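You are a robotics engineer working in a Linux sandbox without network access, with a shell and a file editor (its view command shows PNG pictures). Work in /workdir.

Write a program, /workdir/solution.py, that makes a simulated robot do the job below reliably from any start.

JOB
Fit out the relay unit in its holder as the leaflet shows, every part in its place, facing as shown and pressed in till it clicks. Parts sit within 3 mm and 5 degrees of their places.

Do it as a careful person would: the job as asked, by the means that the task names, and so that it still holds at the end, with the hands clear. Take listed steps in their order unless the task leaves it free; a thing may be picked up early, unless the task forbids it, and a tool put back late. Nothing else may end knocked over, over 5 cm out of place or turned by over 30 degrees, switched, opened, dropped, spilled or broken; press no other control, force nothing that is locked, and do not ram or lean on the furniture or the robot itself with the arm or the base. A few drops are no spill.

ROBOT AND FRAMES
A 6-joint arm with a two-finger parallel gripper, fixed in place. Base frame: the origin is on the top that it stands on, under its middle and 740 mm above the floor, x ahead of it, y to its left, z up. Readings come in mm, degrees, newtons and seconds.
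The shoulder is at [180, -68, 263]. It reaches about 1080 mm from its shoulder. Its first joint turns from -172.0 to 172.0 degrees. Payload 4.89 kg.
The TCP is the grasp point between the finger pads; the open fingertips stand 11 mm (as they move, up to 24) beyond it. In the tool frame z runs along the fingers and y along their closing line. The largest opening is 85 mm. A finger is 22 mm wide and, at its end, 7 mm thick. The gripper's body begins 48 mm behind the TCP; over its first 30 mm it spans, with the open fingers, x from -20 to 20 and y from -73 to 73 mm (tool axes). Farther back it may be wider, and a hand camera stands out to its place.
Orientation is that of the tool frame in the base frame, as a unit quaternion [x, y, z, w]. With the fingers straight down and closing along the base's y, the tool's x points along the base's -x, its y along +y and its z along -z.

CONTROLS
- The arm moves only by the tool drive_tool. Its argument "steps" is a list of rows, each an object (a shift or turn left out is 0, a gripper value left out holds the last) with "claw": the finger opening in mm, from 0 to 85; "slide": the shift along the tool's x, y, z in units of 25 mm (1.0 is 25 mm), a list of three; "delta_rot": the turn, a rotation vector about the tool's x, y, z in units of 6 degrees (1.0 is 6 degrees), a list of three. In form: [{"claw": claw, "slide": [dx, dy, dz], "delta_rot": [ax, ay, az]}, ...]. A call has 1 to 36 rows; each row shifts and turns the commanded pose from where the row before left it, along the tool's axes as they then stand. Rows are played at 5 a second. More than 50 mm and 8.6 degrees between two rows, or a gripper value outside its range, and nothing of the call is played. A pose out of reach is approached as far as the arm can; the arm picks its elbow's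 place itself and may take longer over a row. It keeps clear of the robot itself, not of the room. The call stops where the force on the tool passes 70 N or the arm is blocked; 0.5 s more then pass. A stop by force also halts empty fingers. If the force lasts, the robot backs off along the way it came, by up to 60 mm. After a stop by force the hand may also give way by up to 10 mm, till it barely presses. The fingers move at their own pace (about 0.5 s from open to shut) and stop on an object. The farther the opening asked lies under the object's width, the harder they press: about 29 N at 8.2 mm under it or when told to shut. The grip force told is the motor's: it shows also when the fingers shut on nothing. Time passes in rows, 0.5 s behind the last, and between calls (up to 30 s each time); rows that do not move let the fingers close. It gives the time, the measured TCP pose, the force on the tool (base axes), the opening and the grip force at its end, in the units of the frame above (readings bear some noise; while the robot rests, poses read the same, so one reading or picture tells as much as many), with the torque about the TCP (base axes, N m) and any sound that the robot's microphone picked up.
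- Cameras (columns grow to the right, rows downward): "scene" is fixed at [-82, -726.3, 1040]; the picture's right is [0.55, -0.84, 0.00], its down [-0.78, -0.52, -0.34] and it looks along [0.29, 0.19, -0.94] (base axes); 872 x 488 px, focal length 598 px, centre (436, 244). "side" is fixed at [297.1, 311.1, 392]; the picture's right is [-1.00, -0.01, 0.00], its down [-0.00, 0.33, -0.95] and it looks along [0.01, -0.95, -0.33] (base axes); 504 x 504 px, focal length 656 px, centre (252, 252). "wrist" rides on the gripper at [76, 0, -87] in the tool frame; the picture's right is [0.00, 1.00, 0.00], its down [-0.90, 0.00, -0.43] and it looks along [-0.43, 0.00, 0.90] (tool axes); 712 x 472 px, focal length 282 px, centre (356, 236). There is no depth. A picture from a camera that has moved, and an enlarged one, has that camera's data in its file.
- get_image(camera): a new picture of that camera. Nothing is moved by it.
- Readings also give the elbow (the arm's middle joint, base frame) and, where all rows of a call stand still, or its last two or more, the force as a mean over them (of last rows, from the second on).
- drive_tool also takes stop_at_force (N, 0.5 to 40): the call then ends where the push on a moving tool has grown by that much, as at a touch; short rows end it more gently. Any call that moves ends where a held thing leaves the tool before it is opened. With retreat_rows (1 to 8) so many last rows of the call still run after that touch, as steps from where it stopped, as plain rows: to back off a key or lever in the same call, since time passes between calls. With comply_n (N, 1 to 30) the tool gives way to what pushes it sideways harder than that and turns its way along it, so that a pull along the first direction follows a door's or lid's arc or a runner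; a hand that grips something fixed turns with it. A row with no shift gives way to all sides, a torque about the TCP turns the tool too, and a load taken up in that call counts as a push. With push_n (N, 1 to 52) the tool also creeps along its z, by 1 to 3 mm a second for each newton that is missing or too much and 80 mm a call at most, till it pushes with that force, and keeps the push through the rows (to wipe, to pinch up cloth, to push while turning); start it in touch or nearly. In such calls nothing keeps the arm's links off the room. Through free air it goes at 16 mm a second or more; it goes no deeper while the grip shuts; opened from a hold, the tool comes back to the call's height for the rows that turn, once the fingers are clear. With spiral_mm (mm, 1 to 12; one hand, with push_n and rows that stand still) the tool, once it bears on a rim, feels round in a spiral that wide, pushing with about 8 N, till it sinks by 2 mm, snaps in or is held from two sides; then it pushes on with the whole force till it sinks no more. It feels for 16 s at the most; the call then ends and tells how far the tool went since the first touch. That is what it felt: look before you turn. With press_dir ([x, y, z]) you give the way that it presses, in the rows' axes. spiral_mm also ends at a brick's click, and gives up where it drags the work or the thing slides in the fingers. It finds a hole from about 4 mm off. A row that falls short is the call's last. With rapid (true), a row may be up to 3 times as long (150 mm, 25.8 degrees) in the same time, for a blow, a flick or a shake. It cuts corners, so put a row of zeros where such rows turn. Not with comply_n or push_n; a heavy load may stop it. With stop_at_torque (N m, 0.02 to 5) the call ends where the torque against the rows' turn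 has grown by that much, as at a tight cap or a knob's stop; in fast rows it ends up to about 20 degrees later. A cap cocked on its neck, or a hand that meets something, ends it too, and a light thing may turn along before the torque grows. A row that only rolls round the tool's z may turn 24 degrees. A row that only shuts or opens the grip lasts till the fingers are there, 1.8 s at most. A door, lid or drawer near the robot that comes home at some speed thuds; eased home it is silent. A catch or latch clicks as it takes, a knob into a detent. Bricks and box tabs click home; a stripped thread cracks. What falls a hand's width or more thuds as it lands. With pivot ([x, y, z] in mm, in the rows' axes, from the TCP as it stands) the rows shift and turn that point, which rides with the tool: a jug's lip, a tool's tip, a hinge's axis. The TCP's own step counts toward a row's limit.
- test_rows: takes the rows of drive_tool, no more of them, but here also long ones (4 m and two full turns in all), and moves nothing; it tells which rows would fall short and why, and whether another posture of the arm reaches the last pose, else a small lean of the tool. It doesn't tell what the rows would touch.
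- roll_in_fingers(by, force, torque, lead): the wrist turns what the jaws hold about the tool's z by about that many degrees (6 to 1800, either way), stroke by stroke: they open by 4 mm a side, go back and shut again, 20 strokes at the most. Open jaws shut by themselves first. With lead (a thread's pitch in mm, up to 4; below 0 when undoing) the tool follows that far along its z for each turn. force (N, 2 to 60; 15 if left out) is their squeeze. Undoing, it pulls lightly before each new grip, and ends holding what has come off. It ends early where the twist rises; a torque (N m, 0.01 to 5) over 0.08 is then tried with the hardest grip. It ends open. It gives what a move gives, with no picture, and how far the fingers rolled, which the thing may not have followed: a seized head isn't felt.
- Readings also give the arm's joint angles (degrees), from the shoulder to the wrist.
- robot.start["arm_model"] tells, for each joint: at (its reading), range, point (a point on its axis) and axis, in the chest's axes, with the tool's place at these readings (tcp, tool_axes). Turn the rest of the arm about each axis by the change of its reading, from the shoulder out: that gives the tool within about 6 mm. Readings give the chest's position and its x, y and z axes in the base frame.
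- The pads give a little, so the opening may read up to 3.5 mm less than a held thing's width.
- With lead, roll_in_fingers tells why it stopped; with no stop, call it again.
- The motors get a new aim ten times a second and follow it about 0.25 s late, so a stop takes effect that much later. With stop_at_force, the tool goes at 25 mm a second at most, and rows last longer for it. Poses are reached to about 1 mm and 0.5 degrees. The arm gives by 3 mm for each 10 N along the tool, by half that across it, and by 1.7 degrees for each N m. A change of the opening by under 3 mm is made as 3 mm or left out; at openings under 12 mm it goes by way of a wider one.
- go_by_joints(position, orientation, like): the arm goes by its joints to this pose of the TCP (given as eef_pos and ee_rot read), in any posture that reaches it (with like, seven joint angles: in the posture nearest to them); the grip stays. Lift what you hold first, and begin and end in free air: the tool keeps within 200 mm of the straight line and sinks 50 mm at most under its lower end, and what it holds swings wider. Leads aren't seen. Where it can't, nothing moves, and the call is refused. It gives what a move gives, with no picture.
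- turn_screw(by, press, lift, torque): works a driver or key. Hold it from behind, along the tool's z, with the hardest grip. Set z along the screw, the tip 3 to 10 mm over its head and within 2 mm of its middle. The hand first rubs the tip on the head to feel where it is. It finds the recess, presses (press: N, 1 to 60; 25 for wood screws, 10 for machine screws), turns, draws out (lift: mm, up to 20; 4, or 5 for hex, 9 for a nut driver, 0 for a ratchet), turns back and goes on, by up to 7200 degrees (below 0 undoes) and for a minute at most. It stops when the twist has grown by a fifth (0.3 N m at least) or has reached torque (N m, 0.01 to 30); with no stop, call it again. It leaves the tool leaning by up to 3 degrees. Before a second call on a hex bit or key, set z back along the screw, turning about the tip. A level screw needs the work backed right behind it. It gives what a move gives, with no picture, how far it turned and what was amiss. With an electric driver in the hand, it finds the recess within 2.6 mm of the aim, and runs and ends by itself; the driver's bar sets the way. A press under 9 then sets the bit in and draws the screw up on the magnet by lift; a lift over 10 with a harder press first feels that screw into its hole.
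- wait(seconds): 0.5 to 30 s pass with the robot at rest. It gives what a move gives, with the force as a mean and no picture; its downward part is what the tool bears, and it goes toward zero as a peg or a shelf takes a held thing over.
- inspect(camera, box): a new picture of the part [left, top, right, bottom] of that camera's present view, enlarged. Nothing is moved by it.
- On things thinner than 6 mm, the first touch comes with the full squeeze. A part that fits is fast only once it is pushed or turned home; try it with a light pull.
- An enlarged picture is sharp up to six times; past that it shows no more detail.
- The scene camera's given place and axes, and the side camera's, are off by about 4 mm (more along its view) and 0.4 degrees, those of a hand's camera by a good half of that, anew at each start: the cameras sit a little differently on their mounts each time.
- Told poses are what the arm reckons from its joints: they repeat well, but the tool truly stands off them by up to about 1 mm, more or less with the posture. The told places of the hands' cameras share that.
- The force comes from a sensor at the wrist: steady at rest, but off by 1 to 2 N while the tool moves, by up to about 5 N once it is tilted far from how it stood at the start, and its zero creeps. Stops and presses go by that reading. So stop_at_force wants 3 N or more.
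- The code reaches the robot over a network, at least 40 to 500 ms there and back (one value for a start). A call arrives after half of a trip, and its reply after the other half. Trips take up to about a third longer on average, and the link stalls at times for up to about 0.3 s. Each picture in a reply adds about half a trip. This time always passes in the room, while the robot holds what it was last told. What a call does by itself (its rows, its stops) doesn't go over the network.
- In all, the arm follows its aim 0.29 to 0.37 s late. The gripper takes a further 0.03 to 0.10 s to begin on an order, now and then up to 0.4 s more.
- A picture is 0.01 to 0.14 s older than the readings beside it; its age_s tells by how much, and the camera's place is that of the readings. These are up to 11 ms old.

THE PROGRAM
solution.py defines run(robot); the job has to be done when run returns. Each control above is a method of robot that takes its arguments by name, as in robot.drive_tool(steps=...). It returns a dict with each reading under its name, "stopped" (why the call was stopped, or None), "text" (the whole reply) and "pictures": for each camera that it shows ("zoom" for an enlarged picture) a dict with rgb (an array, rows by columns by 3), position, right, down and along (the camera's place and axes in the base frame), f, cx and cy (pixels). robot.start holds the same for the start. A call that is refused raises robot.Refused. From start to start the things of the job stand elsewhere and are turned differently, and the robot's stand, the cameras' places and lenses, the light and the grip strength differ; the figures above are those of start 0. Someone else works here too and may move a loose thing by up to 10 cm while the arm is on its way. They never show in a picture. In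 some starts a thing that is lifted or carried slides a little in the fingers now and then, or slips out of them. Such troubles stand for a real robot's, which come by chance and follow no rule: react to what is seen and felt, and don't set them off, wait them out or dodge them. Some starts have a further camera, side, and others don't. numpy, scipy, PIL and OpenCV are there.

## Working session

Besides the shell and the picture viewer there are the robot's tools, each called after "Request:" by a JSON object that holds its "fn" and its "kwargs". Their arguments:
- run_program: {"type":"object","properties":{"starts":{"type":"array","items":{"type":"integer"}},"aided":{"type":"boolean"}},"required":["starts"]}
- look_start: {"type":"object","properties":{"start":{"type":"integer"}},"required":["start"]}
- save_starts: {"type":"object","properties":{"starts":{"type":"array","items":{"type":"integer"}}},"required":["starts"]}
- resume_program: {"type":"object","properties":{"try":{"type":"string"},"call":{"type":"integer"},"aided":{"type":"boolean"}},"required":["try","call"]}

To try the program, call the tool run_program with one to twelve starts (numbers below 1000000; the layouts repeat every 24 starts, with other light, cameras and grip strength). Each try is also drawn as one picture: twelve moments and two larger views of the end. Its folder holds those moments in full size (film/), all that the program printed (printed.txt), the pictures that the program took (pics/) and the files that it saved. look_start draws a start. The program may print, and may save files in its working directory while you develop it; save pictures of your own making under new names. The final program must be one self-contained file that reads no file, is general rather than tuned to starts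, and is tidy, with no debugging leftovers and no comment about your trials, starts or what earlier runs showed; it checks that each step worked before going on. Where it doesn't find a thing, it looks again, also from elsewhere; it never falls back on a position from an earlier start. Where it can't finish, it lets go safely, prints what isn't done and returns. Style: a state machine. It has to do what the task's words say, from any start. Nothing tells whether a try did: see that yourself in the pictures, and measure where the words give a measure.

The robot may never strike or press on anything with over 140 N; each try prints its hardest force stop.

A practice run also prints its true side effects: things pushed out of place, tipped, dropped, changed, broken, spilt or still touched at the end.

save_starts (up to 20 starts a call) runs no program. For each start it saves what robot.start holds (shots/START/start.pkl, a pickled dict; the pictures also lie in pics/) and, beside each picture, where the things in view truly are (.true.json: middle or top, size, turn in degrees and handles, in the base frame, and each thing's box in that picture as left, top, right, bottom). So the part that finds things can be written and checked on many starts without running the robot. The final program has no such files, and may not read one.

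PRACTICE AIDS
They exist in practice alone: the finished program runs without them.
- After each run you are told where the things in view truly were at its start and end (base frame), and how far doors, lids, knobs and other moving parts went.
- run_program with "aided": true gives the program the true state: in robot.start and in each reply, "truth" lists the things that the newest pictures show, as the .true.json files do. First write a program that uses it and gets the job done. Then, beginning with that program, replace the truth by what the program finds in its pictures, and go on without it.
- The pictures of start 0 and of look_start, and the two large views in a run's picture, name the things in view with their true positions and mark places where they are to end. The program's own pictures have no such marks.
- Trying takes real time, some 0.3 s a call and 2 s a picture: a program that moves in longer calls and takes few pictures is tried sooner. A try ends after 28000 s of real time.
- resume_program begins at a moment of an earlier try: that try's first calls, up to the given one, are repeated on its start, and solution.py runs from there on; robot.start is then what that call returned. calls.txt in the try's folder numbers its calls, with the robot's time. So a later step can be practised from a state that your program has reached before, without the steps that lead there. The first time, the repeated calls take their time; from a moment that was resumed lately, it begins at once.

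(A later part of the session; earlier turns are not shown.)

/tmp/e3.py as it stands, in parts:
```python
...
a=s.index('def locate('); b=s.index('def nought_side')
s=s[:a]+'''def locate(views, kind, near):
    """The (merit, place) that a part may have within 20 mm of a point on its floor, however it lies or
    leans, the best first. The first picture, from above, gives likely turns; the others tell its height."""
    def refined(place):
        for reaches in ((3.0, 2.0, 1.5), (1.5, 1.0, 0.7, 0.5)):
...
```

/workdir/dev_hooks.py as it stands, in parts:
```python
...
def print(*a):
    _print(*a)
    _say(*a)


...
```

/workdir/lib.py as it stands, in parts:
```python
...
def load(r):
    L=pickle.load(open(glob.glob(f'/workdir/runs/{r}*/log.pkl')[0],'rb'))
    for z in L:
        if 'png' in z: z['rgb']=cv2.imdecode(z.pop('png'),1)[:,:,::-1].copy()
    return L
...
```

View /workdir/v/a.png

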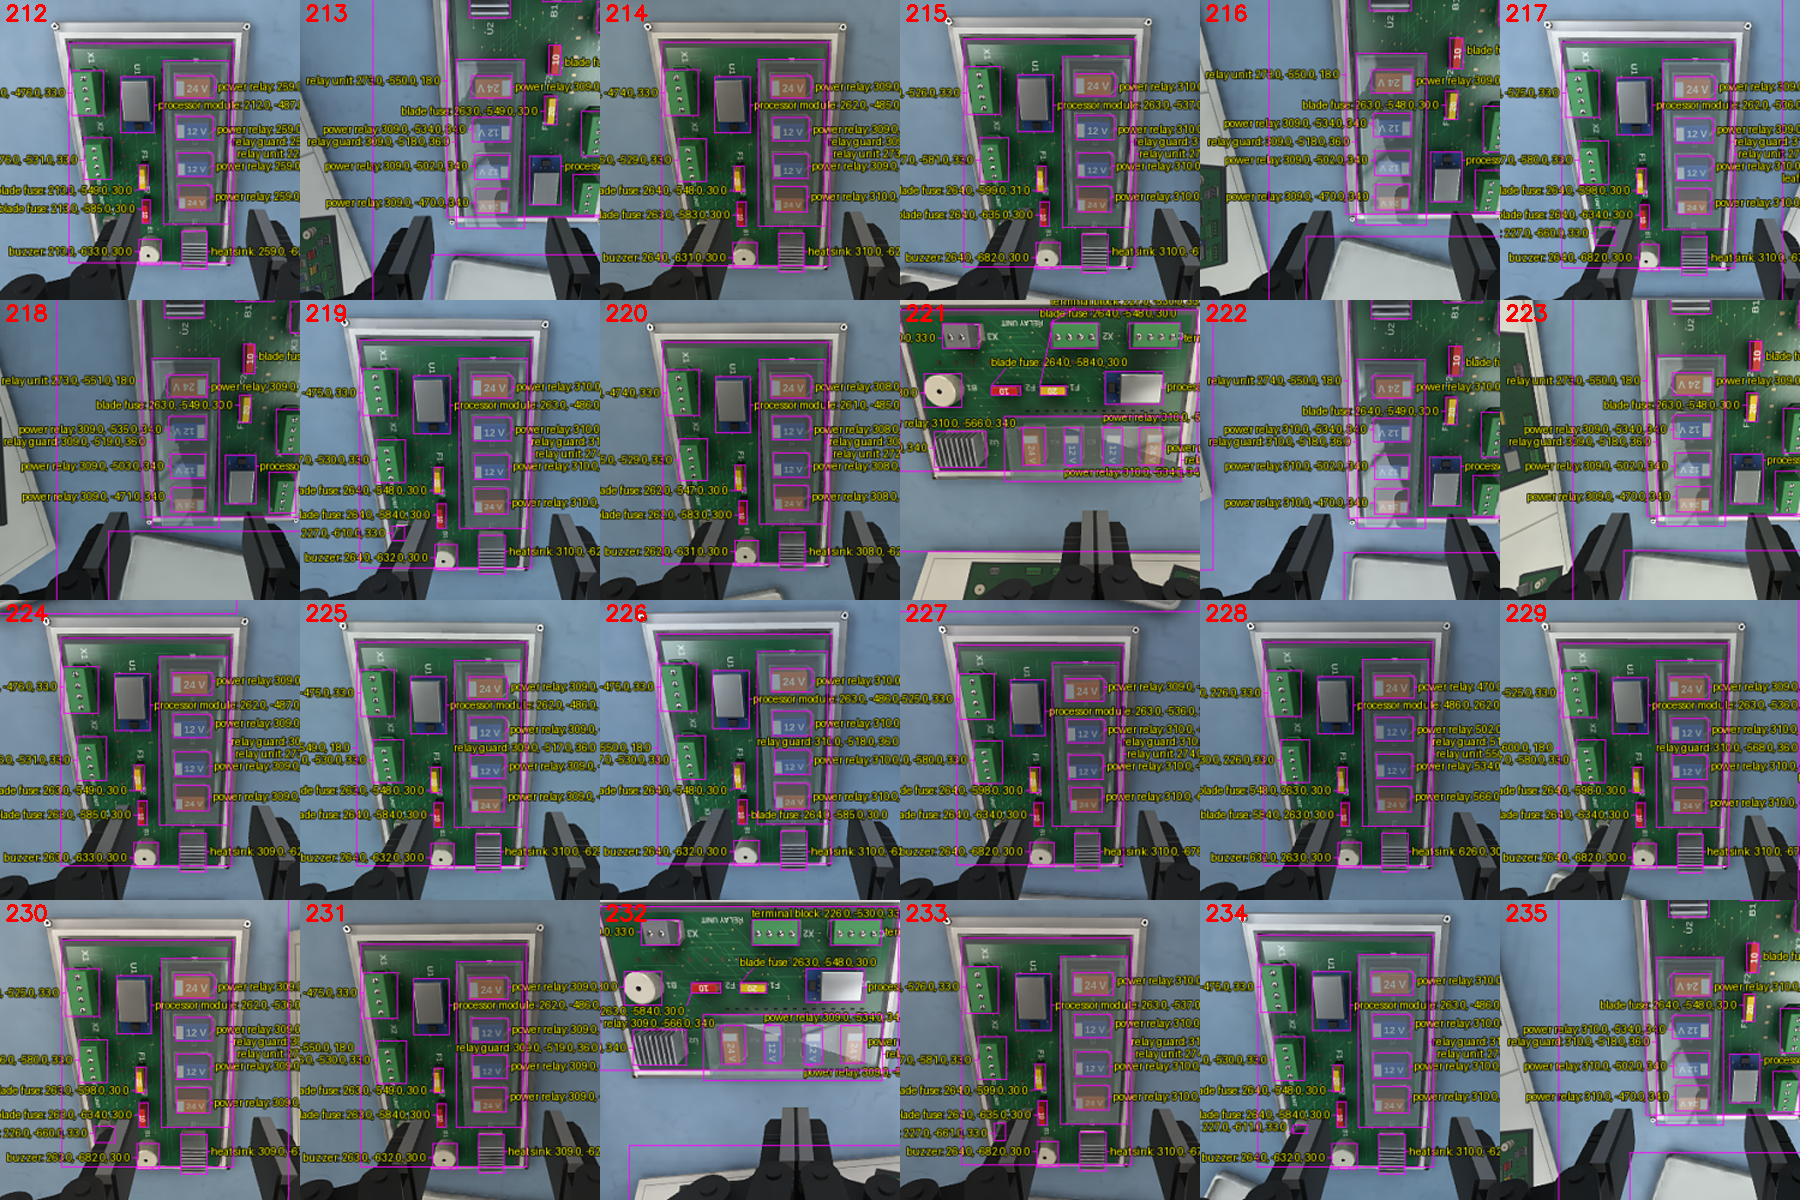

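View /workdir/v/b.png

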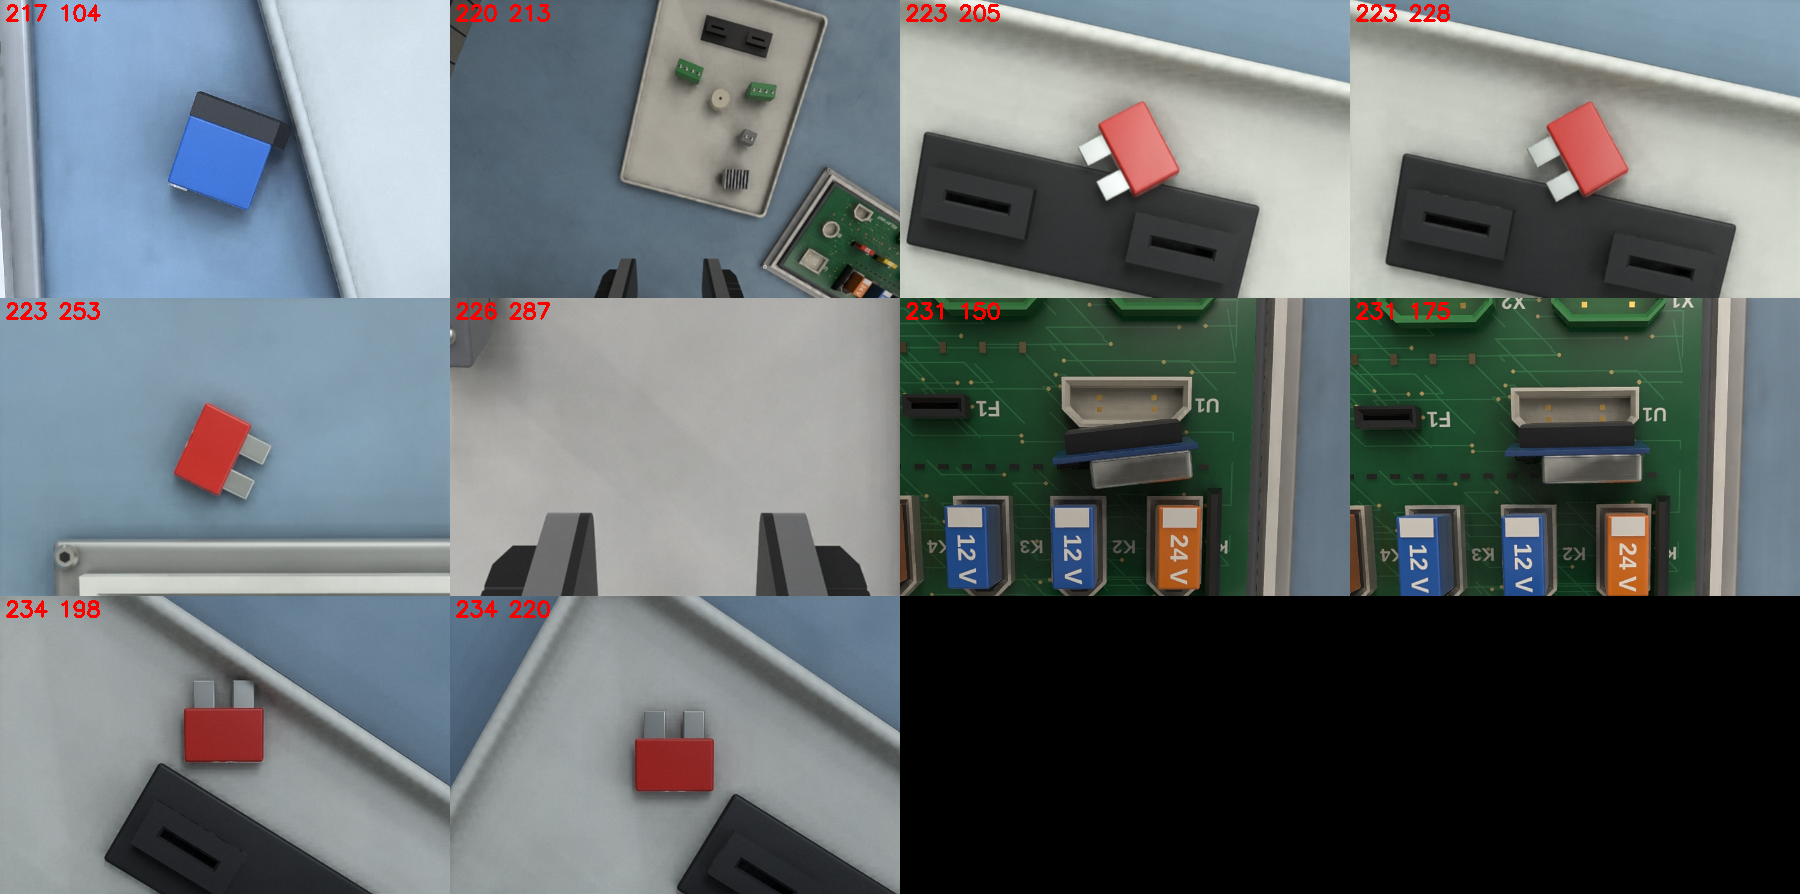

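```bash
cd /workdir && python3 - <<'EOF'
import json,glob,cv2,numpy as np
for f in sorted(glob.glob('shots/0/pics/*.true.json')):
    t=json.load(open(f)); t=t if isinstance(t,list) else t.get('things',t)
    for x in t:
        if 'buzzer' in str(x) or 'heat' in str(x): print(f,x)
fs=sorted(glob.glob('runs/043_start225/pics/*_zoom.png'))
ims=[cv2.resize(cv2.imread(f),(474,314)) for f in fs[44:50]]
cv2.imwrite('v/a.png',np.vstack([np.hstack(ims[:3]),np.hstack(ims[3:])]))
EOF
ls v | grep -i leaf; ls v | wc -l
```

```text
shots/0/pics/000_scene.true.json {'name': 'heat sink', 'centre': [351.0, -769.0, 17.0], 'size': [30.0, 24.0, 26.0], 'yaw': -66.0, 'tilt': 0, 'foot_top_z': [4.0, 30.0], 'box': [583, 253, 604, 272]}
shots/0/pics/000_scene.true.json {'name': 'buzzer', 'centre': [369.0, -852.0, 14.0], 'size': [23.0, 23.0, 19.0], 'yaw': -78.0, 'tilt': 0, 'foot_top_z': [4.0, 23.0], 'box': [632, 273, 647, 287]}
shots/0/pics/000_side.true.json {'name': 'heat sink', 'centre': [351.0, -769.0, 17.0], 'size': [30.0, 24.0, 26.0], 'yaw': -66.0, 'tilt': 0, 'foot_top_z': [4.0, 30.0], 'box': [220, 244, 239, 264]}
shots/0/pics/000_side.true.json {'name': 'buzzer', 'centre': [369.0, -852.0, 14.0], 'size': [23.0, 23.0, 19.0], 'yaw': -78.0, 'tilt': 0, 'foot_top_z': [4.0, 23.0], 'box': [216, 235, 229, 247]}
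shots/0/pics/000_wrist.true.json {'name': 'heat sink', 'centre': [351.0, -769.0, 17.0], 'size': [30.0, 24.0, 26.0], 'yaw': -66.0, 'tilt': 0, 'foot_top_z': [4.0, 30.0]}
shots/0/pics/000_wrist.true.json {'name': 'buzzer', 'centre': [369.0, -852.0, 14.0], 'size': [23.0, 23.0, 19.0], 'yaw': -78.0, 'tilt': 0, 'foot_top_z': [4.0, 23.0]}
19
```

View /workdir/v/a.png

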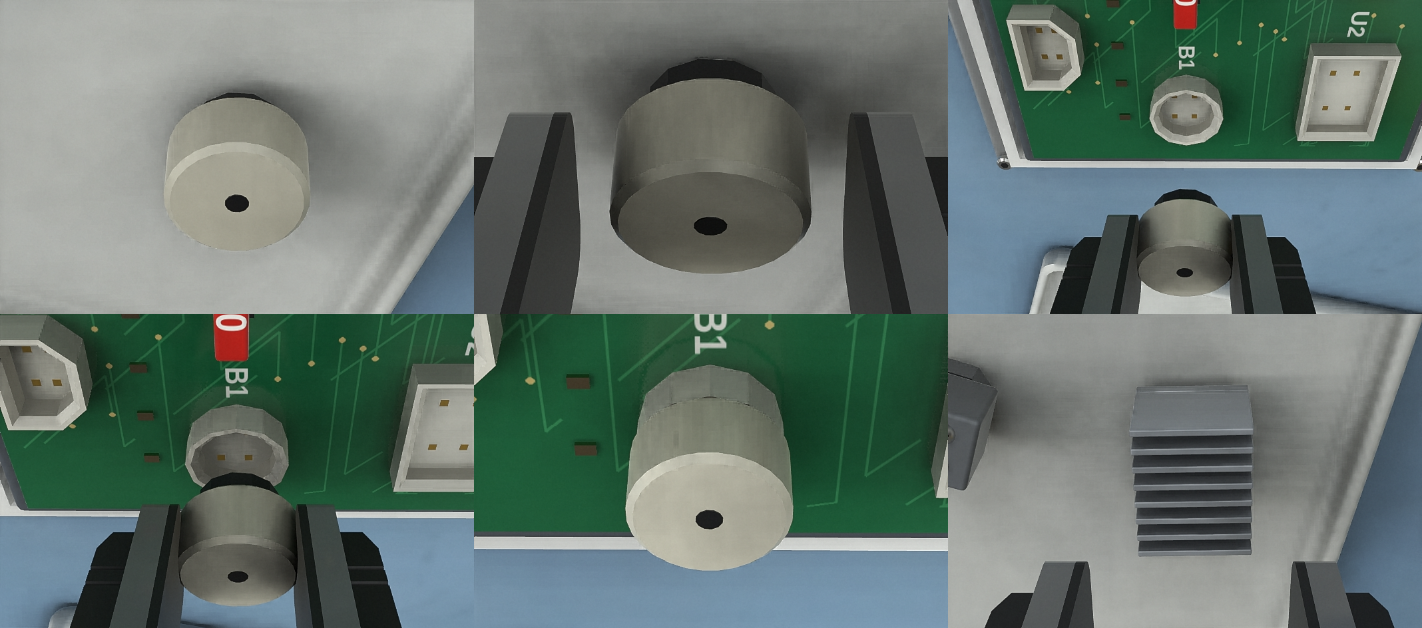

